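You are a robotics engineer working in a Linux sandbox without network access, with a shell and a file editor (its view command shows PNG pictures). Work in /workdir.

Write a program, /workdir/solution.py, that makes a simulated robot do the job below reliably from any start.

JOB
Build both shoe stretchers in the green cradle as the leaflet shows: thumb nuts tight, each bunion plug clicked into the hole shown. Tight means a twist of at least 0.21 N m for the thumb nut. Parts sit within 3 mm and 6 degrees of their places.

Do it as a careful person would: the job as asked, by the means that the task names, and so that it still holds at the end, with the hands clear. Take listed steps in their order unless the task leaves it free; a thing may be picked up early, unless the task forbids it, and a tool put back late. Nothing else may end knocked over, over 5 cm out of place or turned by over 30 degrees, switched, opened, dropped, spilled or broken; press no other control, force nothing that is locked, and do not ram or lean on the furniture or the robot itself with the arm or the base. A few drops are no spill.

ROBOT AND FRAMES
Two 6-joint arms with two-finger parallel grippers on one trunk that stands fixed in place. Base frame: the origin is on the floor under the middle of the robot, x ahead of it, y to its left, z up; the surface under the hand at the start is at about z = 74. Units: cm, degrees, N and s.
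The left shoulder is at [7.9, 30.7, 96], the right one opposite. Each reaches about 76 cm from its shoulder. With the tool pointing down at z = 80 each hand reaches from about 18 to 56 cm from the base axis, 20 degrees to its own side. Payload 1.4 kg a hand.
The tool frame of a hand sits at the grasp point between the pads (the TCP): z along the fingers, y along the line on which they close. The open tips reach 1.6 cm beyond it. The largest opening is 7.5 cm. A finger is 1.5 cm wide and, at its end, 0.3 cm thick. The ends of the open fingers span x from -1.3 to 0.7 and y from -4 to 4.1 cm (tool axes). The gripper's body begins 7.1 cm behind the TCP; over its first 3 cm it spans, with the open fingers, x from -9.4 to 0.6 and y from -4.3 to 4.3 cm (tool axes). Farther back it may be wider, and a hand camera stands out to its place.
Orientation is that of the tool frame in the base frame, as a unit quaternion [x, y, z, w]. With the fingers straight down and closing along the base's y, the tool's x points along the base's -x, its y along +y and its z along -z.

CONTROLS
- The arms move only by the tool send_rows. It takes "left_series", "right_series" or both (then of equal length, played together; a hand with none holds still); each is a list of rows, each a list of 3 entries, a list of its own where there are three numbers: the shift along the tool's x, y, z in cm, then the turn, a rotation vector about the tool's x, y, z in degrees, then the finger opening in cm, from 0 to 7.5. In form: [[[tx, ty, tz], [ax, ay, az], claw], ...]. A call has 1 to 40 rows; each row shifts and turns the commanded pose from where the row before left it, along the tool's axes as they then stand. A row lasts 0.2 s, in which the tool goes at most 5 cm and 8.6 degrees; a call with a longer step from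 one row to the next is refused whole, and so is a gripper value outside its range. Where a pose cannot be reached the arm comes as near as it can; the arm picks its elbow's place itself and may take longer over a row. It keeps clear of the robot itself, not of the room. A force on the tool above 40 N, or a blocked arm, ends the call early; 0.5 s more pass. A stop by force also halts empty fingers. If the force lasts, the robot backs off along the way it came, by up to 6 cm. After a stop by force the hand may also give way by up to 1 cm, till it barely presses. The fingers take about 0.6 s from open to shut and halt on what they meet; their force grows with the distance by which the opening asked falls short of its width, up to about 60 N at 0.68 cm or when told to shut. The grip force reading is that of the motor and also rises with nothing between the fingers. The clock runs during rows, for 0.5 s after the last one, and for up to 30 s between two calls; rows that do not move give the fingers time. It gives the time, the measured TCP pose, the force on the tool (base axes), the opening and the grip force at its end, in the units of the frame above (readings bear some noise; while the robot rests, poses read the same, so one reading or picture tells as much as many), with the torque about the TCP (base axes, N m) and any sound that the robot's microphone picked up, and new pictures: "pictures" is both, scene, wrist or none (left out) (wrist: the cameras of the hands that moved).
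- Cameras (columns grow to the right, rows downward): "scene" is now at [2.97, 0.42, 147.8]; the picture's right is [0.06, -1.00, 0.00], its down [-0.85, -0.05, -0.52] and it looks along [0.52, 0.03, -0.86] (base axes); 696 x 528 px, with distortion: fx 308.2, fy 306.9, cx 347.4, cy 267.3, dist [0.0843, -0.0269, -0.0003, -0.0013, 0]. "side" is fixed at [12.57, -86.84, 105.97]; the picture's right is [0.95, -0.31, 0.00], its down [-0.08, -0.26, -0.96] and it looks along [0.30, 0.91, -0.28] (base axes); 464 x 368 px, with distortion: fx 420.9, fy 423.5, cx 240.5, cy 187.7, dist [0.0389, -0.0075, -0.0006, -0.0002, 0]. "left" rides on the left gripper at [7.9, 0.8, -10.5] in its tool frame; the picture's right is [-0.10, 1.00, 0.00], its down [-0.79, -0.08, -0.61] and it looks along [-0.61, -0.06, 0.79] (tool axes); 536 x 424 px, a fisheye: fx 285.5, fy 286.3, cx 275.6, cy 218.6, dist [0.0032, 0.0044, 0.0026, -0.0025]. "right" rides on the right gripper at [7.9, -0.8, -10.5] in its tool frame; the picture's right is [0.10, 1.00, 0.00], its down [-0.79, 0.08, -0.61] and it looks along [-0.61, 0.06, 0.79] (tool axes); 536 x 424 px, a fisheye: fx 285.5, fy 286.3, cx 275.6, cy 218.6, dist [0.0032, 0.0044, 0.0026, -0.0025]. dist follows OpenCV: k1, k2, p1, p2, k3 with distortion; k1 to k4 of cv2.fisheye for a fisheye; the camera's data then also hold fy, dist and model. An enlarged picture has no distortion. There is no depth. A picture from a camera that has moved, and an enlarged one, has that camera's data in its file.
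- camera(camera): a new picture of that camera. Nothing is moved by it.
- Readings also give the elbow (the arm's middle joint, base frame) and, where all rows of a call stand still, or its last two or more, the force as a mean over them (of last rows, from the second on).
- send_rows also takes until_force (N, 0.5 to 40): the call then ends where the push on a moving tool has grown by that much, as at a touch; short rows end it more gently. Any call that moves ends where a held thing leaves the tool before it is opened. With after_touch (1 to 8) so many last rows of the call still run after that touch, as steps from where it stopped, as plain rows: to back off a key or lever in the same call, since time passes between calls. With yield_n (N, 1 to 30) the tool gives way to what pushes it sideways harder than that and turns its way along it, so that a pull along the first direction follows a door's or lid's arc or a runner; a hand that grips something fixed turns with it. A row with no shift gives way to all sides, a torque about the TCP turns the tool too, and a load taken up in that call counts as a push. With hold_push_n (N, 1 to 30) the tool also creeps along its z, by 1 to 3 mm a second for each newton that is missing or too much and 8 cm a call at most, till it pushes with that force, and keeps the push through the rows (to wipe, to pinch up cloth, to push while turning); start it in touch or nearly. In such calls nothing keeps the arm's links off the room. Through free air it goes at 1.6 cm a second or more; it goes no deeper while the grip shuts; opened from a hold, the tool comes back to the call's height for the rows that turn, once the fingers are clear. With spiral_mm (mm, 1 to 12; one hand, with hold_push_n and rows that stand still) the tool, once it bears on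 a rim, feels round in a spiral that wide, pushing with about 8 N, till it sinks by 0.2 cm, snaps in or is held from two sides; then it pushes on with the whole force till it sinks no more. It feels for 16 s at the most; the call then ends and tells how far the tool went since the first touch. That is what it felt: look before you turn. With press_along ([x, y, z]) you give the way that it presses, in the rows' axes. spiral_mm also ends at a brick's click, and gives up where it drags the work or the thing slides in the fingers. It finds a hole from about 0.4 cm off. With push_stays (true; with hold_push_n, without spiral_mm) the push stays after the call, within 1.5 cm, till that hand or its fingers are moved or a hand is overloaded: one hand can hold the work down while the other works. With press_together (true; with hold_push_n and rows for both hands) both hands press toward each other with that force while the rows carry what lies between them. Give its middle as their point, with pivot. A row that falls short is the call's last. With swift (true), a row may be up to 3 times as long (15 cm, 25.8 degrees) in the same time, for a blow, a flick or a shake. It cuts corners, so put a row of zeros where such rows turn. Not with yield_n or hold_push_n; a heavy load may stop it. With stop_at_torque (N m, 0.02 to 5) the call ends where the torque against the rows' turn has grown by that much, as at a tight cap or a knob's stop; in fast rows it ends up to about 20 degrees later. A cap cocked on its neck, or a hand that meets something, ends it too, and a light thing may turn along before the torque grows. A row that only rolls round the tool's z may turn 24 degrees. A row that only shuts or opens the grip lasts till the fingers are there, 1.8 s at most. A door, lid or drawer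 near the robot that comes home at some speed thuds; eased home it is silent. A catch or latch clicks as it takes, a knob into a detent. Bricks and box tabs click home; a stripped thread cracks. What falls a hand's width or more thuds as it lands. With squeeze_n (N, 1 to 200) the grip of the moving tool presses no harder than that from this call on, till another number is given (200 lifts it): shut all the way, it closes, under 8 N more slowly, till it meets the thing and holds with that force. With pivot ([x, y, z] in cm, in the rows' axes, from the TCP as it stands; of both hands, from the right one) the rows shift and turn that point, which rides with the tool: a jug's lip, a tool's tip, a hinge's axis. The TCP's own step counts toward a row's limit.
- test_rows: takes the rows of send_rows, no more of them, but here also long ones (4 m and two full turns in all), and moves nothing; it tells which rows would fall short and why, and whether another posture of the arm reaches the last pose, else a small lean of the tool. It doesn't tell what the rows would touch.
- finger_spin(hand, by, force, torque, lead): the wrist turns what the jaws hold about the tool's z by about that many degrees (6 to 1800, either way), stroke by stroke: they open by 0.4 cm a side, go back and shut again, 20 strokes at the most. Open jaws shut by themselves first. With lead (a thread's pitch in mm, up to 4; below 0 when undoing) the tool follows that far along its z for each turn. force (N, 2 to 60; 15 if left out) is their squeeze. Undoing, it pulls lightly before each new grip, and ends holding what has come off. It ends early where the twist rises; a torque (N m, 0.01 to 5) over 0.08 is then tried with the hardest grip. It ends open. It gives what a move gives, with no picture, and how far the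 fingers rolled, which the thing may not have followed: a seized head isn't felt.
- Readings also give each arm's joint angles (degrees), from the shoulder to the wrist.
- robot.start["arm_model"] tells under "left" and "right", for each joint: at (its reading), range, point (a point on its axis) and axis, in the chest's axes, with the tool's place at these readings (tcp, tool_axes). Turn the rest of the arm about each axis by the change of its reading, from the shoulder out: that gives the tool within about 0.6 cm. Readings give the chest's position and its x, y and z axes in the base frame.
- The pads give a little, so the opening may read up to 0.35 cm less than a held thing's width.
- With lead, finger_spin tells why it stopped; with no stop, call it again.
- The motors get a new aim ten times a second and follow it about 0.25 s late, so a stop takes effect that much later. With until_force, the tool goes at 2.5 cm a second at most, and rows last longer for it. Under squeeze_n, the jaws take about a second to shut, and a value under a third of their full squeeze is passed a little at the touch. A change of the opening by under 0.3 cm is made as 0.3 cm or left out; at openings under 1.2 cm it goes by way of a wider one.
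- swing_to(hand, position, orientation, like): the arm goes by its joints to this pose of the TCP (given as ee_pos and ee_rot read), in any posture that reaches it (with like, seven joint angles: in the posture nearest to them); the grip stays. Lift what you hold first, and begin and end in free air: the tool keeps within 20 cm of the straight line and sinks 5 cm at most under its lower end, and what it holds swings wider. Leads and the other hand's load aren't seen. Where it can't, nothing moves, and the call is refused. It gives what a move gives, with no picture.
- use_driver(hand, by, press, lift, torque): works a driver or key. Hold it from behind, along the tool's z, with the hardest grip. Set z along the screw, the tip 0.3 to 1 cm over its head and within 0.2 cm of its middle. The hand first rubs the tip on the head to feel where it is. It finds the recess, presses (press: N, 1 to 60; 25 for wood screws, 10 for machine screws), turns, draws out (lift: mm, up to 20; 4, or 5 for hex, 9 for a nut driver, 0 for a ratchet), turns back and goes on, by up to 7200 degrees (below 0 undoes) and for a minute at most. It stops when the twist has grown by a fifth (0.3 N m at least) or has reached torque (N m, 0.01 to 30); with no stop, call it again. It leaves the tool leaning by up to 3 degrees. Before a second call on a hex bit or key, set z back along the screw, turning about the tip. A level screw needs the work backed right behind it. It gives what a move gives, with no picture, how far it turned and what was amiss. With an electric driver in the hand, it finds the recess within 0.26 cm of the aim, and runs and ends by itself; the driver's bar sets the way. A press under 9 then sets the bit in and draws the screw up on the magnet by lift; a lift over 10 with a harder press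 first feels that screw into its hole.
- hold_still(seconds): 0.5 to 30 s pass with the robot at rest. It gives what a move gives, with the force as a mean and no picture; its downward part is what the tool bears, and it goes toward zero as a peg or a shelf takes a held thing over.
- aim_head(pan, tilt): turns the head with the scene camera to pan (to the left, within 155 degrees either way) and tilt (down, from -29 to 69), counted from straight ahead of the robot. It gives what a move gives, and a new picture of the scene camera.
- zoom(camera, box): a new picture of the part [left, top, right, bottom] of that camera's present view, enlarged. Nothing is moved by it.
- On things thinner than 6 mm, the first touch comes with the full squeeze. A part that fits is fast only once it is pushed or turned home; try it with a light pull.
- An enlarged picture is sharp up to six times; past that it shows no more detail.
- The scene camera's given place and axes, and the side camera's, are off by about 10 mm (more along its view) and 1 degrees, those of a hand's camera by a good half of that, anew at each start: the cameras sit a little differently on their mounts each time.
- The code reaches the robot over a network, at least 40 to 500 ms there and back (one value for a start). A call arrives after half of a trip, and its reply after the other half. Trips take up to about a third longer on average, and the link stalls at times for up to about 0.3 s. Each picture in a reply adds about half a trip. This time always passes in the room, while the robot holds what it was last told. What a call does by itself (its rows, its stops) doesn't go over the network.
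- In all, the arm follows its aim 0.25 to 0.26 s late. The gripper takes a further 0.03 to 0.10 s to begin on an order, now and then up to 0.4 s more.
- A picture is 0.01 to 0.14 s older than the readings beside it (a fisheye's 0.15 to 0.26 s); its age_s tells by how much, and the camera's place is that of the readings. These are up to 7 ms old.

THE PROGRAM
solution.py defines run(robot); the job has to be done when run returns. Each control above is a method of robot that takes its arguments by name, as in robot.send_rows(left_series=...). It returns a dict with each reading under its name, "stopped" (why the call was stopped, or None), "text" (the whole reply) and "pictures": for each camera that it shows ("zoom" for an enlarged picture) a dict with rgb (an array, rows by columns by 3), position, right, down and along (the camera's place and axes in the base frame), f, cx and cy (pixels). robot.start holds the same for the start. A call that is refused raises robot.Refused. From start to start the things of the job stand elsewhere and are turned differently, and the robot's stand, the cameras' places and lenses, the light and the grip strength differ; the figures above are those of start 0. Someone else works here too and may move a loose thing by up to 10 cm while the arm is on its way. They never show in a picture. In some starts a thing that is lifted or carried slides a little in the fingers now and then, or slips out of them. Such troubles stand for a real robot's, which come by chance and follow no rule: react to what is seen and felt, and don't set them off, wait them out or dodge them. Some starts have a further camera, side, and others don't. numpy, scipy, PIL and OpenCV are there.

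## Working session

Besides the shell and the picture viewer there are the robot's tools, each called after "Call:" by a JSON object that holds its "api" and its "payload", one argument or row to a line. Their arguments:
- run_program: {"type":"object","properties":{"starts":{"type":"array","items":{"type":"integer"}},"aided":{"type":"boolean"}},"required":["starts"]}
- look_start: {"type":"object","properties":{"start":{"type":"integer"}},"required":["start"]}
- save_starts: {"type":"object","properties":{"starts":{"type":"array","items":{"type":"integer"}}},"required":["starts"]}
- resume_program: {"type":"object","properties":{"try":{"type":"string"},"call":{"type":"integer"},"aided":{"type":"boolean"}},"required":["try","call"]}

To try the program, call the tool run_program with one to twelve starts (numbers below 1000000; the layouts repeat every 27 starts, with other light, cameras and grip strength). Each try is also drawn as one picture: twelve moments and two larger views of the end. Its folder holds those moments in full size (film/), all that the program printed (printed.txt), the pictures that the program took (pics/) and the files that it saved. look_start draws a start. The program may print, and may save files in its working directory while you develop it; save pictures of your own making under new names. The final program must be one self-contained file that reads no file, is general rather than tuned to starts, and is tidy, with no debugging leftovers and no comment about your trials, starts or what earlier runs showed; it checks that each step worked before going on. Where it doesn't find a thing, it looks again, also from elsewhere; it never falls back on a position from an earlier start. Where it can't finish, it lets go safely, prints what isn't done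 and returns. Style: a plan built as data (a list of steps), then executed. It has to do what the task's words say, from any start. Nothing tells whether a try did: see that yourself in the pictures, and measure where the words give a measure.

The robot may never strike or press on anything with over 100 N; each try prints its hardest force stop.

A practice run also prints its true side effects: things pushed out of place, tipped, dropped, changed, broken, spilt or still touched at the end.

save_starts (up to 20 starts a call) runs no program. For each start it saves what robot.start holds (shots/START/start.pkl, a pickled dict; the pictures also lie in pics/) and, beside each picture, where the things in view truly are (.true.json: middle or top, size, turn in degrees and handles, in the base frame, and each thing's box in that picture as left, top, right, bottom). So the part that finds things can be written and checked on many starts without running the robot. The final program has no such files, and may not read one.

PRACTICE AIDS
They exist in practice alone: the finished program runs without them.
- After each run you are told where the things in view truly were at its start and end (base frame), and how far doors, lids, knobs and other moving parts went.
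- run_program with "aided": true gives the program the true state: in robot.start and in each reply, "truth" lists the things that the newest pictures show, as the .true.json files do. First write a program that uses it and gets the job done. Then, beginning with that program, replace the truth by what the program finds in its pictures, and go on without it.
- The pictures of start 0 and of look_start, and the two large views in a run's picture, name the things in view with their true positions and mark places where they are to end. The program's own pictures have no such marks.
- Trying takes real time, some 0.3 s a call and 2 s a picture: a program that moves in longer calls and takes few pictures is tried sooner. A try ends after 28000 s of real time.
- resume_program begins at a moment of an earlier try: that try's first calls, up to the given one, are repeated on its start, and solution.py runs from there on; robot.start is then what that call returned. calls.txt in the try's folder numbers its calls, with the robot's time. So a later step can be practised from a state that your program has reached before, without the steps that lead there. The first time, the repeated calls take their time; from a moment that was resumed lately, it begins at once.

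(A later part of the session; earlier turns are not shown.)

```bash
cd /workdir; cat p/50_kinds.py p/60_scene.py p/70_plan.py
```

```text
# ---------------------------------------------------------------------------------- the parts and the hand

def hand_points():
    """Points on the hand: place in the tool frame, side of the finger that carries it (or 0), and coarseness."""
    rings, rows = np.array(FINGER_RINGS), []
    for z in (1.58, 1.45, 1., 0.5, 0., -0.5, -1.05, -1.8, -2.7, -3.6, -4.2, -4.8, -5.8):
        x0, x1, y0, y1 = [np.interp(-z, -rings[:, 0], rings[:, k]) for k in range(1, 5)]
        coarse = int(z < -1.1)
        xs = np.linspace(x0, x1, int((x1 - x0) / (0.5 + 0.7 * coarse)) + 2)
        rows += [(x, side * y, z, side, coarse) for side in (1, -1) for x, y in [(x0, y0), (x1, y0), *zip(xs, [y1] * len(xs))]]
    rim = [(x, y) for x in np.linspace(-9, 0.5, 7) for y in np.linspace(-4.4, 4.4, 7) if x in (-9, 0.5) or abs(y) > 4]
    rows += [(x, y, z, 0, 2) for x, y in rim for z in (-6.6, -8.8)]
    rows += [(-4.4 + 3 * np.cos(a), 3 * np.sin(a), z, 0, 2) for a in np.arange(8) * np.pi / 4 for z in (-11, -14, -17, -20)]
    rows += [(x, 0, -12, 0, 2) for x in np.arange(0, 8, 1.5)]
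    rows += [(x, y, z, 0, 2) for x, z in ((7.4, -11.9), (8.9, -10.4), (10.7, -12.2), (9.2, -13.6)) for y in (-1.7, 0, 1.7)]
    rows = np.array(rows)
    return rows[:, :3], rows[:, 3:4] * Y / 2, rows[:, 4].astype(int)


HAND, HAND_SPREAD, HAND_GRAIN = hand_points()
Grip = namedtuple('Grip', 'tool width opening cost')


class Kind:
    """One sort of part: its shape and colour, how it can lie and how it can be held.

    rests: the part's directions that can point up, the usual one first; stages: those to put it down on.
    holds: middle of the grip, closing axis, width, finger clearance and cost. The fingers may come from
    any side around the closing axis. A round part is the same all round its z axis.
    """

    def __init__(self, name, shape, colour, rests, stages, holds, squeeze, round=False, anchor=None, step=10):
        self.name, self.shape, self.colour, self.squeeze, self.round = name, shape, colour, squeeze, round
        self.rests, self.stages = [[upright(unit(np.array(up, float))) for up in ups] for ups in (rests, stages)]
        self.anchor = shape.middle if anchor is None else np.array(anchor)
        self.hull = shape.points[np.unique(np.round(shape.points / 0.8), axis=0, return_index=True)[1]]
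        self.grips = []
        for middle, axis, width, room, cost in holds:
            y = np.array(axis, float)
            start = unit(np.cross(np.cross(y, -Z), y)) if abs(y[2]) < 0.9 else X
            for sign in (1,) if round and abs(y[2]) < 0.9 else (1, -1):
                for z in turn(np.arange(2.5 if step == 5 else 0, 360, step)[:, None] * DEG * y) @ start:
                    for pad, shallow in (((0.15, 0, 1.15), 0.4), ((0., 0, 0.7), 0.)):
                        tool = pose(np.c_[np.cross(sign * y, z), sign * y, z], middle) @ pose(p=-np.array(pad))
                        if shape.distance(apply(tool, (HAND + HAND_SPREAD * width)[HAND_GRAIN == 2])).min() > 0.4:
                            self.grips.append(Grip(tool, width, min(width + 2 * room, 7.5), cost + shallow))
        self.tools = np.array([g.tool for g in self.grips])

    def height(self, R):
        """How high the part's origin is over flat ground when it is turned by R."""
        return -(self.shape.corners @ R[2]).min()

    def alike(self, T, step=15):
        """All poses that cannot be told from T; a round part's first one has its y axis level."""
        if not self.round:
            return T[None]
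        level = T @ pose(turn(np.arctan2(T[2, 1], T[2, 0]) * Z))
        return level @ pose(spins(step))


def toe_kind(side, wood):
    holds = [((x, -0.015 * side, 1.3), Y, 3.57, 0.45, cost) for x, cost in ((0., 0.), (1.2, 0.5))]
    holds.append(((0.2, -0.4 * side, 1.34), Z, 2.68, 0.7, 2.))
    return Kind(f"{'left' if side > 0 else 'right'} {wood} toe half", toe_shape(side, wood), wood,
                [Z, Y, -Y, (-0.1, 0, -1)], [Z, side * Y], holds, 40)


def heel_kind(wood):
    holds = [((0.8, 0, 1.4), Y, 5.39, 0.8, 0.), ((0.05, 0, 1.4), X, 6.3, 0.6, 1.), ((0.9, 0, 1.4), Z, 2.8, 0.7, 2.)]
    return Kind(f'{wood} heel block', heel_shape(wood), wood, [Z, -Z, Y, -Y, -X], [Z, Y, -Y, -X], holds, 40)


def plug_kind(name, r, colour):
    holds = [((0, 0, 0.5), Y, 2 * r, 0.55, 0.), ((0, 0, 0.8), Y, 2 * r, 0.55, 0.2), ((0, 0, 0.3), Z, 2.2, 0.6, 3.)]
    return Kind(name, plug_shape(r, colour), colour, [X, Z, -Z, (0.45, 0, -0.89)], [X], holds, 25, round=True, step=5)


SPINDLE = Kind('spindle', spindle_shape(), 'black', [Z, (0, 1, 0.3), (0, -1, 0.3), (0.14, 0, -1)], [Z],
               [((x, 0, 1.36), Y, 0.66, 1., cost) for x, cost in ((-1., 0.), (-3., 1.5), (1., 1.5))], 60, anchor=(-14, 0, 1.36))
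TOES = {(wood, side): toe_kind(side, wood) for wood in ('beech', 'cedar') for side in (1, -1)}
HEELS = {wood: heel_kind(wood) for wood in ('beech', 'cedar')}
NUT = Kind('thumb nut', nut_shape(), 'brass', [Z, X], [Z], [((0, 0, 0), Y, 2.8, 0.6, 0.), ((0, 0, 0.35), Y, 2.8, 0.6, 0.3),
                                                           ((0, 0, 0), Z, 1.8, 0.6, 2.)], 30, round=True, step=7.5)
SMALL_PLUG, LARGE_PLUG = plug_kind('small bunion plug', 0.8, 'blue'), plug_kind('large bunion plug', 1.15, 'black')


# ---------------------------------------------------------------------------------- the scene

TABLE_TOP = 74.                                         # in the robot's base frame
WORK_AREA = (-22.5, 34., -58., 48.)                     # where loose parts can lie
NEIGHBOURS = [((9.5, 60, -90, -50), 1.5), ((8, 60, -90, -75), 14.)]     # the things of the job next door
PLATFORM = ((-20, 16.8, -42, 42), 90.5)                 # under the shoulders, in the robot's base frame
GOOD_MATCH = 0.42
RESTING = doubt(0.03, 0.01, 0.1, 0.3)


class Part(Body):
    """A part that has been seen. It is loose, or held, or seated at its place in the job."""

    def __init__(self, kind, T, cov):
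        super().__init__(kind.shape, T, cov)
        self.kind, self.seated = kind, False

    @property
    def middle(self):
        return apply(self.T, self.shape.middle)


def rectangle(x0, x1, y0, y1, z):
    return np.array([(x0, y0, z), (x1, y0, z), (x1, y1, z), (x0, y1, z)], float)


class Relief:
    """The height of whatever stands at each place, in several maps that are grown by a margin."""
    MARGINS = (0., 0.12, 0.27, 0.45, 0.7, 1., 1.4)
    ORIGIN, SCALE = np.array([-62., -95.]), 10

    def __init__(self, pieces):
        self.maps = np.full((len(self.MARGINS), 1250, 1750), TABLE, np.float32)
        for piece in sorted(pieces, key=lambda piece: piece[:, 2].max()):
            rim = cv2.convexHull(np.round(self.cell(piece)[:, ::-1] * 8).astype(np.int32))
            for margin, layer in zip(self.MARGINS, self.maps):
                cv2.fillConvexPoly(layer, rim, float(piece[:, 2].max()), shift=3)
                if margin:
                    cv2.polylines(layer, [rim], True, float(piece[:, 2].max()), int(round(2 * margin * self.SCALE)), shift=3)

    def cell(self, points):
        return (points[..., :2] - self.ORIGIN) * self.SCALE

    def height(self, points, layer=0):
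        cell = np.clip(self.cell(points) + 0.5, 0, np.array(self.maps.shape[1:]) - 1).astype(int)
        return self.maps[layer, cell[..., 0], cell[..., 1]]

    def crowding(self, tools, opening):
        """A cost for how close the hand comes to things at each of these poses; infinite where it touches."""
        local = HAND + HAND_SPREAD * np.reshape(opening, (-1, 1, 1))
        points = local @ np.swapaxes(tools[:, :3, :3], 1, 2) + tools[:, None, :3, 3]
        layer, above = np.array([1, 2, 4])[HAND_GRAIN], np.array([0.08, 0.3, 0.5])[HAND_GRAIN]
        cost = np.zeros(len(tools))
        for extra, price in enumerate((np.inf, 2.5, 0.7)):
            gaps = points[..., 2] - self.height(points, layer + extra) - above * (1 + 0.6 * extra)
            cost += np.where(gaps.min(1) < 0, price, 0)
        return cost


def pieces_of(body):
    return [apply(body.T, piece) for piece in body.shape.pieces]


def board_tones(view):
    """The picture's tones, less those of the bare board in it."""
    if not hasattr(view, 'tones'):
        spots = np.array([(x, side * y, 0.) for x in range(-16, 17, 2) for y in range(14, 38, 2) for side in (1, -1)])
        spots = spots[view.inside(view.project(spots))]
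        spots = spots[view.clear(spots, [])]
        view.tones = tones(view.rgb)
        view.tones -= np.median(sample(view.tones, view.project(spots)[None])[0], 0) if len(spots) > 8 else (0.15, 0.32, 5.)
    return view.tones


def coloured(view, colour):
    """Where in the picture a thing of this colour may be."""
    red, yellow, light = np.moveaxis(board_tones(view), 2, 0)
    if colour == 'beech':
        edges = np.hypot(cv2.Sobel(light, -1, 1, 0), cv2.Sobel(light, -1, 0, 1)) > 0.3
        wood = (np.abs(red - 0.04) < 0.13) & (np.abs(yellow) < 0.22)
        size = max(3, int(3 * view.focal[0] / view.T[2, 3]))
        return cv2.blur((edges & wood).astype(np.float32), (size, size)) * cv2.blur(wood.astype(np.float32), (5, 5)) > 0.02
    return {'blue': (red < -0.4) & (yellow < -0.55), 'black': (light < -0.7) & (yellow < -0.12) & (np.abs(red + 0.14) < 0.2),
            'brass': (yellow > 0.25) & (red < 0.3), 'cedar': (red > 0.24) & (yellow < 0.4), 'paper': light > -0.3}[colour]


def edge_maps(view, materials, size):
    """For each material and each of twelve directions: how well an edge within size pixels suits."""
    F = board_tones(view)
    dx, dy = cv2.Sobel(F, -1, 1, 0) * 0.4, cv2.Sobel(F, -1, 0, 1) * 0.4
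    maps = []
    for material in materials:
        weights = np.array(CONTRAST[material], np.float32)
        gx, gy = dx @ weights[:3], dy @ weights[:3]
        for a in np.arange(12) * np.pi / 6:
            c, s = np.float32(np.cos(a)), np.float32(np.sin(a))
            suit = c * gx + s * gy - 0.7 * np.abs(c * gy - s * gx)
            suit += weights[3] * (np.abs(c * dx[..., 2] + s * dy[..., 2]) - 0.7 * np.abs(c * dy[..., 2] - s * dx[..., 2]))
            maps.append(cv2.blur(cv2.dilate(np.clip(suit - 0.05, 0, 0.5), np.ones((size, size))), (size, size)))
    return np.reshape(maps, (len(materials), 12, *F.shape[:2]))


def likely_poses(view, shape, anchor, rotations, seeds, spacing, count):
    """Of all these rotations with the anchor at any of the seeds, the few whose outline suits the picture best."""
    materials = sorted({*shape.material, 'crease'})
    size = int(1.5 * spacing * view.focal[0] / np.linalg.norm(seeds.mean(0) - view.T[:3, 3])) | 1
    maps, found = edge_maps(view, materials, size), []
    tiles = np.unique(np.floor(seeds[:, :2] / 14), axis=0, return_inverse=True)[1].ravel()
    for tile in range(tiles.max() + 1):
        here = seeds[tiles == tile]
        middle = here[np.argmin(np.linalg.norm(here - here.mean(0), axis=1))]
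        for R in rotations:
            line = view.outline(Body(shape, pose(R, middle - R @ anchor)))
            if len(line.points) < 8:
                continue
            points, _, normals, kinds = [column[::len(line.points) // 90 + 1] for column in line]
            pixels = view.project(points - middle + here[:, None])
            inside = view.inside(pixels)
            u, v = np.moveaxis(np.where(inside[..., None], pixels + 0.5, 0).astype(int), 2, 0)
            way = np.round(np.arctan2(normals[:, 1], normals[:, 0]) * 6 / np.pi).astype(int) % 12
            scores = (maps[np.searchsorted(materials, kinds), way, v, u] * inside).mean(1)
            found += [(scores[k], pose(R, here[k] - R @ anchor)) for k in np.argsort(-scores)[:4]]
    chosen = []
    for _, T in sorted(found, key=lambda item: -item[0]):
        gaps = [(np.linalg.norm(apply(T, anchor) - apply(U, anchor)), np.linalg.norm(T[:3, :3] - U[:3, :3])) for U in chosen]
        near = [turned for gap, turned in gaps if gap < 1.6]
        if len(near) < 3 and all(turned > 0.8 for turned in near):
            chosen.append(T)
            if len(chosen) == count:
                break
    return chosen


class Scene:
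    """What is known of the bench and of the parts on it."""

    def __init__(self, to_bench):
        self.bench, self.leaflet, self.parts = Body(BENCH, np.eye(4)), None, []
        self.ground = Relief(pieces_of(self.bench))
        self.fixed = pieces_of(self.bench) + [rectangle(*box, top) for box, top in NEIGHBOURS]
        self.fixed.append(apply(to_bench, rectangle(*PLATFORM[0], PLATFORM[1])))

    def bodies(self):
        return [self.bench, *self.parts]

    def relief(self, without=None):
        sheet = [apply(self.leaflet.T, rectangle(x, x + 1, -21.2, 21.2, 0.4)) for x in range(30)] if self.leaflet else []
        return Relief(self.fixed + sheet + [piece for part in self.parts if part is not without for piece in pieces_of(part)])

    def find_leaflet(self, view):
        seeds = np.array([(x, y, TABLE) for x in np.arange(18, 34, 1.) for y in np.arange(-22, 22, 1.)])
        rotations = turn(np.arange(-16, 17, 2)[:, None] * DEG * Z) @ turn(-63.5 * DEG * Y)
        sheets = [Body(LEAFLET, T, doubt(0.6, 0.1, 0.7, 2)) for T in likely_poses(view, LEAFLET, np.zeros(3), rotations, seeds, 1., 4)]
        for sheet in sheets:
            align([view], [sheet])
        self.leaflet = max(sheets, key=lambda sheet: sheet.match)

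    def lay(self, part, views):
        """Sets a part flat on the ground if the pictures bear that out, which makes its pose surer."""
        kind, R = part.kind, part.T[:3, :3]
        if kind is NUT and R[2, 2] < 0:
            part.T = part.T @ pose(turn(np.pi * X))
        if kind.round:
            part.T = kind.alike(part.T)[0]
        R = part.T[:3, :3]
        up = max((rest[2] for rest in kind.rests), key=lambda up: up @ R[2])
        flat = upright(R @ up) @ R
        floor = self.ground.height(part.middle)
        trial = Part(kind, pose(flat, part.middle - flat @ kind.shape.middle), doubt(0.1, 0.01, 0.2, 4))
        trial.T[2, 3] = floor + kind.height(flat)
        corners = apply(trial.T, kind.hull)
        if (R @ up)[2] > np.cos(25 * DEG) and (corners[:, 2] - self.ground.height(corners)).min() > -0.3:
            align(views, [trial], [b for b in self.bodies() if b is not part])
            if trial.match > part.match - 0.025:
                part.T, part.cov, part.match = trial.T, trial.cov, trial.match

    def candidates(self, kind, view, views, unusual):
        """Parts of this kind that show in the view and are not known yet, each fitted to all the views."""
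        mask, spacing = coloured(view, kind.colour), 0.35 if kind.round else 0.7
        x0, x1, y0, y1 = WORK_AREA
        grid = np.stack(np.meshgrid(np.arange(x0, x1, spacing), np.arange(y0, y1, spacing), 0.), -1).reshape(-1, 3)
        rests = kind.rests[1:] if unusual else kind.rests[:1]
        if kind.round:
            rests = [*kind.rests, upright(unit(X + Z))]
        hiders = [Body(b.shape, b.T, grow=0.25) for b in self.parts + [self.leaflet] if b]
        anchor_height = np.mean([kind.height(R) + R[2] @ kind.anchor for R in rests])
        seeds = grid + (self.ground.height(grid) + anchor_height)[:, None] * Z
        pixels = view.project(seeds)
        inside = view.inside(pixels)
        seeds, (u, v) = seeds[inside], np.round(pixels[inside]).astype(int).T
        seeds = seeds[cv2.erode(mask.astype(np.uint8), np.ones((3, 3)))[v, u] > 0]
        seeds = seeds[view.clear(seeds, hiders)]
        if len(seeds) < 3:
            return []
        yaws = spins(30 if kind.round else 5 if kind is SPINDLE else 10)
        rotations = [yaw @ R for R in rests for yaw in (yaws[:1] if kind.round and abs(R[2, 2]) > 0.99 else yaws)]
        found = []
        for T in likely_poses(view, kind.shape, kind.anchor, rotations, seeds, spacing, 12 if kind.round else 6):
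            part = Part(kind, T, doubt(0.3, 0.3, 14, 14) if kind.round else doubt(0.5, 0.25, 3, 4))
            prior = part.cov
            align([view], [part], self.bodies())
            if part.match > 0.7 * GOOD_MATCH:
                part.cov = prior
                align(views, [part], self.bodies())
                found.append(part)
        return [part for part in found if part.match > GOOD_MATCH and part.shown > 15 * kind.shape.radius ** 0.7]

    def find(self, wanted, views, unusual=False):
        """Adds parts that the views show, till there are as many of each kind as wanted says."""
        def lacks(kind):
            return sum(part.kind is kind for part in self.parts) < wanted[kind]

        for view in views:
            for colour in ('cedar', 'blue', 'brass', 'black', 'beech'):
                found = [part for kind in wanted if kind.colour == colour and lacks(kind) and not (unusual and kind.round)
                         for part in self.candidates(kind, view, views, unusual)]
                for part in sorted(found, key=lambda part: -part.match - 0.02 * part.shape.radius):
                    points = apply(part.T, part.kind.hull)
                    if lacks(part.kind) and all((other.shape.distance(apply(inverse(other.T), points)) < 0).mean() < 0.08
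                                                for other in self.parts):
                        self.lay(part, views)
                        self.parts.append(part)
        return [kind for kind in wanted if lacks(kind)]


# ---------------------------------------------------------------------------------- planning

HOVER = 4.5
Leg = namedtuple('Leg', 'arm grip start goal final')


def strain(arm, tools):
    """A cost for how awkward these tool poses are for the arm; infinite out of reach."""
    slack = np.minimum(*[arm.chain.slack(arm.rough_joints(shift(0, 0, up) @ tools)) for up in (0, HOVER + 1)])
    lean = np.arccos(np.clip(-tools[..., 2, 2], -1, 1)) / DEG
    askew = np.abs(np.arcsin(np.clip(tools[..., 2, 1], -1, 1))) / DEG
    cost = (np.maximum(0, 24 - slack) / 11) ** 2 + (lean / 42) ** 2 + (askew / 12) ** 2
    return np.where((slack > 4) & (lean < 66) & (askew < 32), cost, np.inf)


def handling(arm, kind, poses, relief, grips=None):
    """For each grip, the least cost of holding the part at one of these poses, and that pose."""
    tools = poses[:, None] @ kind.tools
    cost = strain(arm, tools)
    if grips is not None:
        cost[:, ~grips] = np.inf
    some = np.isfinite(cost)
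    openings = np.broadcast_to([g.opening for g in kind.grips], cost.shape)
    cost[some] += relief.crowding(tools[some], openings[some])
    return cost.min(0) + [g.cost for g in kind.grips], poses[cost.argmin(0)]


def stages(kind, relief):
    """Poses at which a part can be put down on free flat ground, and a cost for each."""
    spots = np.array([(x, side * y, 0.) for x in np.arange(-13.5, 14, 3) for y in np.arange(1.5, 37, 3) for side in (1, -1)])
    found = []
    for rest in kind.stages:
        for R in spins(360 if kind.round and rest[2, 2] > 0.99 else 15) @ rest:
            poses = pose(R, spots - R @ kind.shape.middle)
            floor = relief.height(spots)
            poses[:, 2, 3] = floor + kind.height(R)
            under = kind.hull @ R.T + poses[:, None, :3, 3]
            free = (relief.height(under, -1) < floor[:, None] + 0.02).all(1) & (relief.height(under) > floor[:, None] - 0.02).all(1)
            found.append(poses[free & (floor < DECK) & ((floor < 0.02) | (not kind.round))])
    poses = np.concatenate(found)
    edge = np.minimum(17.8 - np.abs(poses[:, 0, 3]), 10)
    return poses, 4 + 0.1 * (10 - edge)


def plan(arms, part, goals, relief, final_grips=None, barred=()):
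    """The first leg of the cheapest way to get a part to one of the goals, put down at most twice between."""
    kind = part.kind
    starts = kind.alike(part.T)
    if kind is NUT:
        starts = np.concatenate([starts, starts @ pose(turn(np.pi * X))])
    first, start_poses = map(np.array, zip(*[handling(arm, kind, starts, relief) for arm in arms]))
    last, goal_poses = map(np.array, zip(*[handling(arm, kind, goals, relief, final_grips) for arm in arms]))
    for a, g in barred:
        first[a, g] += 3
    if not np.isfinite(first).any() or not np.isfinite(last).any():
        raise Trouble(f'neither hand can {"place" if np.isfinite(first).any() else "get at"} the {kind.name}')
    a, g = np.unravel_index(np.argmin(first + last), first.shape)
    direct, price = Leg(arms[a], g, start_poses[a, g], goal_poses[a, g], True), (first + last)[a, g]
    if price < first.min() + last.min() + 6:
        return direct

    poses, tolls = stages(kind, relief)
    step = 360 if not kind.round else 30 if kind is NUT else 180
    variants = np.array([kind.alike(T, step) for T in poses])
    extra = np.array([g.cost for g in kind.grips])
    cost, place = np.full((len(poses), *first.shape), np.inf), np.zeros((len(poses), *first.shape), int)
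    for rest in np.unique(np.round(poses[:, 2, :3], 2), axis=0):
        some = np.flatnonzero(np.abs(poses[:, 2, :3] - rest).max(1) < 0.02)
        for v in range(variants.shape[1]):
            tools = variants[some[0], v] @ kind.tools
            lowest = ((HAND + HAND_SPREAD * 3) @ tools[:, 2, :3].T + tools[:, 2, 3]).min(0) - poses[some[0], 2, 3]
            grips = np.flatnonzero((lowest + kind.height(poses[some[0], :3, :3]) > 0.08) & (np.abs(tools[:, 2, 1]) < 0.2))
            for a, arm in enumerate(arms):
                cells = np.ix_(some, [a], grips)
                new = (strain(arm, variants[some, v][:, None] @ kind.tools[grips]) + extra[grips])[:, None]
                place[cells], cost[cells] = np.where(new < cost[cells], v, place[cells]), np.minimum(new, cost[cells])
    checked, openings = np.zeros(len(poses), bool), np.array([g.opening for g in kind.grips])
    while True:
        arrive, leave = (cost + first).min((1, 2)) + tolls, (cost + last).min((1, 2))
        via = (cost + (cost + (leave + tolls)[:, None, None]).min(0)).min((1, 2))
        back = (cost + (cost + arrive[:, None, None]).min(0)).min((1, 2)) + tolls + leave
        total = arrive + np.minimum(leave, via)
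        best = np.argmin(total)
        if total[best] >= price:
            if np.isfinite(price):
                return direct
            raise Trouble(f'found no way to bring the {kind.name} to its place')
        needed = [best] + [np.argmin(back)] * int(via[best] < leave[best])
        if checked[needed].all():
            a, g = np.unravel_index(np.argmin(cost[best] + first), first.shape)
            return Leg(arms[a], g, start_poses[a, g], variants[best, place[best, a, g]], False)
        order = np.argsort(np.minimum(total, back))
        for s in {*needed, *order[~checked[order]][:25]} - {*np.flatnonzero(checked)}:
            a, g = np.nonzero(np.isfinite(cost[s]))
            cost[s, a, g] += relief.crowding(variants[s, place[s, a, g]] @ kind.tools[g], openings[g])
            checked[s] = True


def route(arm, goal, relief, claw):
    """Joint angles that take the hand, with what it holds, over everything to the goal's joint angles."""
    points = np.vstack([HAND + HAND_SPREAD * max(claw, arm.width), HAND + HAND_SPREAD * min(claw, arm.width)])
    if arm.held:
        points = np.vstack([points, apply(arm.held.in_hand, arm.held.kind.hull)])
    chain, ends = arm.chain, [arm.q, goal]
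    tools = [arm.model(q, arm.play)[0] for q in ends]

    def raised(T, up):
        q = np.clip(arm.rough_joints(shift(0, 0, up) @ T), chain.limits[:, 0] + 4 * DEG, chain.limits[:, 1] - 4 * DEG)
        q[2] = max(q[2], chain.zero[2] + 15 * DEG)
        return q

    def gap(q):
        world = apply(arm.model(q, arm.play)[0], points)
        return (world[:, 2] - relief.height(world, -1)).min()

    def steps(a, b):
        A, B = chain.forward(a)[0], chain.forward(b)[0]
        count = int(max(np.linalg.norm(A[:3, 3] - B[:3, 3]) / 3.5, np.abs(a - b).max() / (6.5 * DEG))) + 1
        return [a + (b - a) * k / count for k in range(1, count + 1)]

    middle = (ends[0] + ends[1]) / 2
    home = np.r_[middle[0], 22 * DEG, 88 * DEG, 58 * DEG, 90 * DEG, middle[5]]
    for detour in ([], [home]):
        for height in (0, 4, 6.5, 9, 11.5, 14, 18, 23):
            tops = [raised(T, height - T[2, 3]) if height > T[2, 3] + 0.5 else q for T, q in zip(tools, ends)]
            stops = [tops[0], *detour, tops[1]]
            across = [q for a, b in zip(stops, stops[1:]) for q in steps(a, b)]
            if all(gap(q) > min(1.5, gap(tops[0]) - 0.1, gap(tops[1]) - 0.1) and gap(q) > 0.6 for q in across):
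                up = steps(ends[0], tops[0]) + tops[:1] if tops[0] is not ends[0] else []
                down = tops[1:] + steps(tops[1], ends[1]) if tops[1] is not ends[1] else []
                return up + across + down
    raise Trouble(f'found no free way for the {arm.name} hand')


def viewpoint(arm, target, distance, relief):
    """The easiest tool pose from which the hand's camera looks down on the target, and its cost."""
    R = (spins(15)[:, None] @ turn(np.arange(-30, 50, 10)[:, None] * DEG * -Y) @ np.diag([-1., 1, -1])).reshape(-1, 3, 3)
    sight = arm.camera[:3, :3] @ unit(np.array([0, -0.2, 1]))
    tools = pose(R, target - R @ (arm.camera[:3, 3] + distance * sight))
    cost = strain(arm, tools) + relief.crowding(shift(0, 0, -3) @ tools, 7.5) + 6 * (1 + R[:, 2] @ sight)
    return tools[np.argmin(cost)], cost.min()
```

```bash
cd /workdir; cat devlib.py lst.py mont.py; ls runs shots shots/0 shots/0/pics runs/007_start0 | head -120; cat shots/0/pics/*scene.true.json | head -60
```

```text
import pickle,time,json,glob,sys,os
for f in sorted(glob.glob('/workdir/p/[0-9]*.py')): exec(compile(open(f).read(),f,'exec'))
np.set_printoptions(precision=2,suppress=True,linewidth=200)
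def overlay(view,bodies,sc=1,label=''):
    im=cv2.resize(np.clip(view.rgb,0,255).astype(np.uint8)[...,::-1],None,fx=sc,fy=sc,interpolation=cv2.INTER_CUBIC)
    for b in [*bodies,*view.hand[:2]]:
        l=view.outline(b); ok=view.clear(l.points,bodies) if b in bodies else np.ones(len(l.points),bool)
        for p,m in zip(np.round((l.pixels[ok]+.5)*sc-.5).astype(int),l.materials[ok]): im[p[1],p[0]]=(0,0,255) if m!='crease' else (255,255,0)
    cv2.putText(im,label,(3,14),0,.45,(0,255,255),1); return im
def tile(ims,cols,out='viz/m.png'):
    h=max(i.shape[0] for i in ims); w=max(i.shape[1] for i in ims); M=np.zeros(((len(ims)+cols-1)//cols*h,cols*w,3),np.uint8)
    for k,i in enumerate(ims): M[k//cols*h:k//cols*h+i.shape[0],k%cols*w:k%cols*w+i.shape[1]]=i
    cv2.imwrite(out,M)
def truth(s):
    T={}
    for f in glob.glob(f'/workdir/shots/{s}/pics/*.true.json'):
        for t in json.load(open(f))['things']: T[t['name'],tuple(t['centre'])]=t
    T=list(T.values()); c=[t for t in T if t['name']=='left cedar toe half'][0]['centre']
    return T,np.array([c[0]-7.6,c[1]+26.6,74.9])
KINDS={k.name:k for k in [SPINDLE,*TOES.values(),*HEELS.values(),NUT,SMALL_PLUG,LARGE_PLUG]}; KINDS['stretcher spindle']=SPINDLE
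def describe(p):
    R=p.T[:3,:3]; return f"{p.kind.name[:14]:14s} {p.middle} tilt {np.arccos(np.clip(R[2,2],-1,1))/DEG:5.1f} yaw {(np.arctan2(R[1,2],R[0,2]) if p.kind.round else np.arctan2(R[1,0],R[0,0]))/DEG:6.1f} m {p.match:.2f} n {p.shown}"
import json,glob,pickle,sys
for s in map(int,sys.argv[1:]):
    T={}
    for f in glob.glob(f'shots/{s}/pics/*.true.json'):
        for t in json.load(open(f))['things']:
            T[(t['name'],tuple(t['centre']))]=t
    st=pickle.load(open(f'shots/{s}/start.pkl','rb'))
    print('---',s,list(st['pictures']),st['left_ee_pos'],st['right_ee_pos'],st['chest position'],st['head pan, tilt'] if 'head pan, tilt' in st else '', st['pictures']['scene']['position'])
    for k,t in sorted(T.items()):
        print('  ',t['name'],t['centre'],t['size'],t['yaw'],t['tilt'],t['foot_top_z'])
import sys,cv2,numpy as np
def mont(files,out,cols=2,scale=1.0):
    ims=[cv2.imread(f) for f in files]
    ims=[cv2.resize(i,None,fx=scale,fy=scale,interpolation=cv2.INTER_AREA if scale<1 else cv2.INTER_CUBIC) for i in ims]
    h=max(i.shape[0] for i in ims); w=max(i.shape[1] for i in ims)
    rows=(len(ims)+cols-1)//cols
    M=np.zeros((rows*h,cols*w,3),np.uint8)
    for k,i in enumerate(ims):
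        M[k//cols*h:k//cols*h+i.shape[0],k%cols*w:k%cols*w+i.shape[1]]=i
        cv2.putText(M,'/'.join(files[k].split('/')[-3:]),(k%cols*w+3,k//cols*h+14),0,0.45,(0,255,255),1)
    cv2.imwrite(out,M)
if __name__=='__main__':
    mont(sys.argv[4:],sys.argv[1],int(sys.argv[2]),float(sys.argv[3]))
runs:
002_start0
004_start0
005_start3
006_start3
007_start0
008_start0

runs/007_start0:
calls.txt
film
film.png
log.pkl
pics
printed.txt
solution.py
t

shots:
0
1
10
11
12
13
14
15
16
2
3
4
5
6
7
8
9

shots/0:
pics
start.pkl

shots/0/pics:
000_left.json
000_left.png
000_left.true.json
000_right.json
000_right.png
000_right.true.json
000_scene.json
000_scene.png
000_scene.true.json
000_side.json
000_side.png
000_side.true.json
{"time_s": 0.0, "things": [{"name": "stretcher spindle", "centre": [50.0, 23.0, 78.1], "size": [27.0, 5.6, 6.4], "yaw": 0.0, "tilt": 0, "foot_top_z": [74.9, 81.3], "box": [258, 214, 289, 298]}, {"name": "left beech toe half", "centre": [58.1, 38.9, 76.7], "size": [13.3, 3.6, 3.6], "yaw": 0.0, "tilt": 0, "foot_top_z": [74.9, 78.5], "box": [207, 208, 233, 249]}, {"name": "right beech toe half", "centre": [58.1, 31.2, 76.7], "size": [13.3, 3.6, 3.6], "yaw": 0.0, "tilt": 0, "foot_top_z": [74.9, 78.5], "box": [234, 209, 257, 250]}, {"name": "beech heel block", "centre": [37.1, 31.6, 76.3], "size": [6.2, 5.4, 2.8], "yaw": 113.0, "tilt": 0, "foot_top_z": [74.9, 77.7], "box": [213, 281, 244, 309]}, {"name": "stretcher spindle", "centre": [50.0, -14.0, 78.1], "size": [27.0, 5.6, 6.4], "yaw": 0.0, "tilt": 0, "foot_top_z": [74.9, 81.3], "box": [392, 219, 414, 303]}, {"name": "left cedar toe half", "centre": [58.1, -22.1, 76.7], "size": [13.3, 3.6, 3.6], "yaw": 0.0, "tilt": 0, "foot_top_z": [74.9, 78.5], "box": [424, 216, 442, 257]}, {"name": "right cedar toe half", "centre":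 [58.1, -29.8, 76.7], "size": [13.3, 3.6, 3.6], "yaw": 0.0, "tilt": 0, "foot_top_z": [74.9, 78.5], "box": [448, 217, 468, 259]}, {"name": "cedar heel block", "centre": [44.9, -28.2, 76.3], "size": [6.2, 5.4, 2.8], "yaw": 180.0, "tilt": 0, "foot_top_z": [74.9, 77.7], "box": [448, 263, 473, 289]}, {"name": "thumb nut", "centre": [57.6, 47.8, 75.8], "size": [2.8, 2.8, 1.8], "yaw": -92.0, "tilt": 0, "foot_top_z": [74.9, 76.7], "box": [182, 223, 194, 232]}, {"name": "thumb nut", "centre": [31.5, -32.1, 75.0], "size": [2.8, 2.8, 1.8], "yaw": -165.0, "tilt": 12, "foot_top_z": [73.8, 76.3], "box": [476, 320, 489, 332]}, {"name": "small bunion plug", "centre": [70.6, 27.5, 75.1], "size": [1.6, 1.6, 2.2], "yaw": -8.0, "tilt": 154, "foot_top_z": [73.7, 76.6], "box": [266, 196, 271, 204]}, {"name": "small bunion plug", "centre": [37.9, 46.9, 75.7], "size": [1.6, 1.6, 2.2], "yaw": -17.0, "tilt": 90, "foot_top_z": [74.8, 76.6], "box": [164, 286, 173, 293]}, {"name": "small bunion plug", "centre": [46.7, -40.8, 74.8], "size": [1.6, 1.6, 2.2], "yaw": -131.0, "tilt": 90, "foot_top_z": [74.0, 75.6], "box": [500, 272, 509, 278]}, {"name": "small bunion plug", "centre": [35.6, -41.0, 74.8], "size": [1.6, 1.6, 2.2], "yaw": -109.0, "tilt": 90, "foot_top_z": [73.7, 75.9], "box": [511, 309, 519, 317]}, {"name": "large bunion plug", "centre": [41.3, 41.4, 76.0], "size": [2.3, 2.3, 2.2], "yaw": -60.0, "tilt": 0, "foot_top_z": [74.9, 77.1], "box": [189, 273, 200, 282]}, {"name": "large bunion plug", "centre": [37.2, -34.3, 76.0], "size": [2.3, 2.3, 2.2], "yaw": 93.0, "tilt": 0, "foot_top_z": [74.9, 77.1], "box": [483, 298, 494, 309]}]}
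```

View /workdir/start0/pics/000_scene.png

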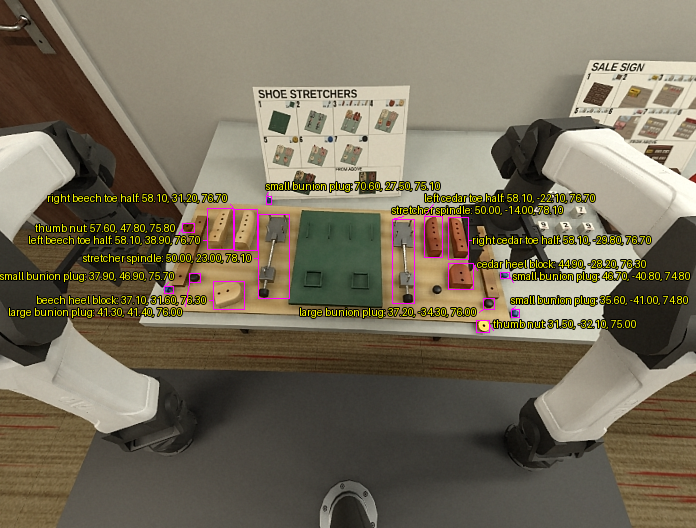

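```bash
cd /workdir; ls runs/002_start0/pics runs/006_start3/pics | head -80; cat runs/002_start0/calls.txt | head -20; cat runs/006_start3/calls.txt | head -14; cat dev.py; ls src; cat exp3.py | head -70
```

```text
runs/002_start0/pics:
000_left.json
000_left.png
000_right.json
000_right.png
000_scene.json
000_scene.png
000_side.json
000_side.png
001_zoom.json
001_zoom.png
002_zoom.json
002_zoom.png
003_zoom.json
003_zoom.png
004_zoom.json
004_zoom.png
005_zoom.json
005_zoom.png
006_zoom.json
006_zoom.png
007_zoom.json
007_zoom.png
008_zoom.json
008_zoom.png
009_zoom.json
009_zoom.png
010_zoom.json
010_zoom.png
011_zoom.json
011_zoom.png
012_zoom.json
012_zoom.png

runs/006_start3/pics:
000_left.json
000_left.png
000_right.json
000_right.png
000_scene.json
000_scene.png
000_side.json
000_side.png
004_zoom.json
004_zoom.png
005_zoom.json
005_zoom.png
006_zoom.json
006_zoom.png
007_zoom.json
007_zoom.png
008_zoom.json
008_zoom.png
012_left.json
012_left.png
013_zoom.json
013_zoom.png
019_left.json
019_left.png
020_zoom.json
020_zoom.png
025_left.json
025_left.png
026_zoom.json
026_zoom.png
031_left.json
031_left.png
032_zoom.json
032_zoom.png
037_left.json
037_left.png
038_zoom.json
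038_zoom.png
043_left.json
043_left.png
044_zoom.json
044_zoom.png
049_left.json
049_left.png
050_zoom.json
1 0.2 s zoom
2 0.4 s zoom
3 0.6 s zoom
4 0.7 s zoom
5 0.9 s zoom
6 1.1 s zoom
7 1.2 s zoom
8 1.4 s zoom
9 1.6 s zoom
10 1.7 s zoom
11 1.9 s zoom
12 2.1 s zoom
1 2.8 s send_rows
2 6.6 s send_rows
3 6.6 s zoom
4 6.8 s zoom
5 6.9 s zoom
6 7.1 s zoom
7 7.2 s zoom
8 8.0 s send_rows
9 10.6 s send_rows
10 11.4 s send_rows
11 11.5 s camera
12 11.6 s zoom
13 12.4 s send_rows
14 15.8 s send_rows
import sys,os,json,pickle,glob,cv2,time,numpy as np
for f in ('kin','cam','shape','fit','parts'): exec(open(f'/workdir/src/{f}.py').read())
np.set_printoptions(precision=2,suppress=True,linewidth=200)
def loadpic(f):
    p=json.load(open(f[:-4]+'.json')); p['rgb']=cv2.imread(f)[...,::-1].copy(); return p
def draw(cam,Tc,objs,sc=1):
    im=cv2.resize(cam.rgb[...,::-1],None,fx=sc,fy=sc,interpolation=cv2.INTER_CUBIC)
    B=[(sh,inv(Tc)@T,-.02) for sh,T in objs]
    for sh,M,_ in B:
        i,Q,u,n,kind=outline(cam,M,sh,B,3./sc)
        for p,s in zip(np.round((u+.5)*sc-.5).astype(int),kind): im[p[1],p[0]]=(0,0,255) if s!='crease' else (255,255,0)
    return im
def tile(ims,cols,out='viz/m.png'):
    h=max(i.shape[0] for i in ims); w=max(i.shape[1] for i in ims); M=np.zeros(((len(ims)+cols-1)//cols*h,cols*w,3),np.uint8)
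    for k,i in enumerate(ims): M[k//cols*h:k//cols*h+i.shape[0],k%cols*w:k%cols*w+i.shape[1]]=i
    cv2.imwrite(out,M)
yaw=lambda a,x,y,z=0:T_(rv([0,0,np.radians(a)]),[x,y,z])
pose_of=lambda r,h:T_(Rot.from_quat(r[h+'_ee_rot']).as_matrix(),r[h+'_ee_pos'])
cam.py
devarm.py
fit.py
kin.py
parts.py
shape.py
def run(robot):
    A={h:Arm(robot,h) for h in ('left','right')}; rng=np.random.default_rng(1)
    sc=Cam(robot.start['pictures']['scene'])
    A['right'].go(T_(toolR(0,0),[25,-50,97])); A['left'].go(T_(toolR(0,0),[25,55,100]))
    for h,s in (('left',1),('right',-1)):
        a=A[h]; n=0
        def ok(T):
            q=np.radians(np.array(a.last[h+'_joint angles'])[IDX]); T0=a.cmd
            for t in np.linspace(.1,1,10):
                U=T_(T0[:3,:3]@rv(t*Rot.from_matrix(T0[:3,:3].T@T[:3,:3]).as_rotvec()),T0[:3,3]*(1-t)+t*T[:3,3])
                q,e=a.k.ik(U,q)
                if e>.01 or (np.minimum(q-a.k.lim[:,0],a.k.lim[:,1]-q)<.08).any() or q[2]<.35: return False
            return True
        while n<32:
            p=[rng.uniform(30,62),4.5+s*rng.uniform(-8,38),rng.uniform(86,91)]
            T=T_(toolR(np.degrees(np.arctan2(p[1]-30*s,p[0]-6))+rng.uniform(-1,1)*(90 if n%2 else 30),rng.uniform(-25,45)),p)
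            if not ok(T): continue
            a.go(T); a.pic('v'); n+=1
        T=T_(toolR(0,20),[48,4.5+14*s,87]); U=T.copy(); U[2,3]=90
        print(ok(U)); a.go(U); a.go(T); a.pic('loc')
        for ax in range(3):
            for sg in (1,-1):
                U=T.copy(); U[ax,3]+=1.5*sg; a.go(U); a.go(T); a.pic('loc')
        a.go(T_(toolR(0,0),[40,4.5+s*12,92]))
        for c in (7.5,4,2,0):
            a.go(a.cmd,claw=c,still=3); a.pic('tips',[176,120,376,320])
        if h=='left':
            for P,zd,sp in [([34,3,108],[.2,-1,0],0),([34,3,108],[.2,-1,0],90),([34,3,108],[.2,-1,0],45)]:
                e=unit(sc.T[:3,3]-P); z=unit(np.array(zd)-e*(e@zd)); y=e; Rm=np.c_[np.cross(y,z),y,z]@rv([0,0,np.radians(sp)])
                for Rr in (Rm,Rm@rv([0,0,np.pi])):
                    if ok(T_(Rr,P)):
                        a.go(T_(Rr,P),claw=2,still=3); u=sc.proj(np.array(P)-3*Rr[:,2]); a.pic('side',[u[0]-58,u[1]-44,u[0]+58,u[1]+44],cam='scene'); print('side',sp); break
            a.go(T_(toolR(0,0),[35,20,98]))
        a.go(T_(toolR(0,0),[25,55*s,100]),claw=7.5)
    dump()
```

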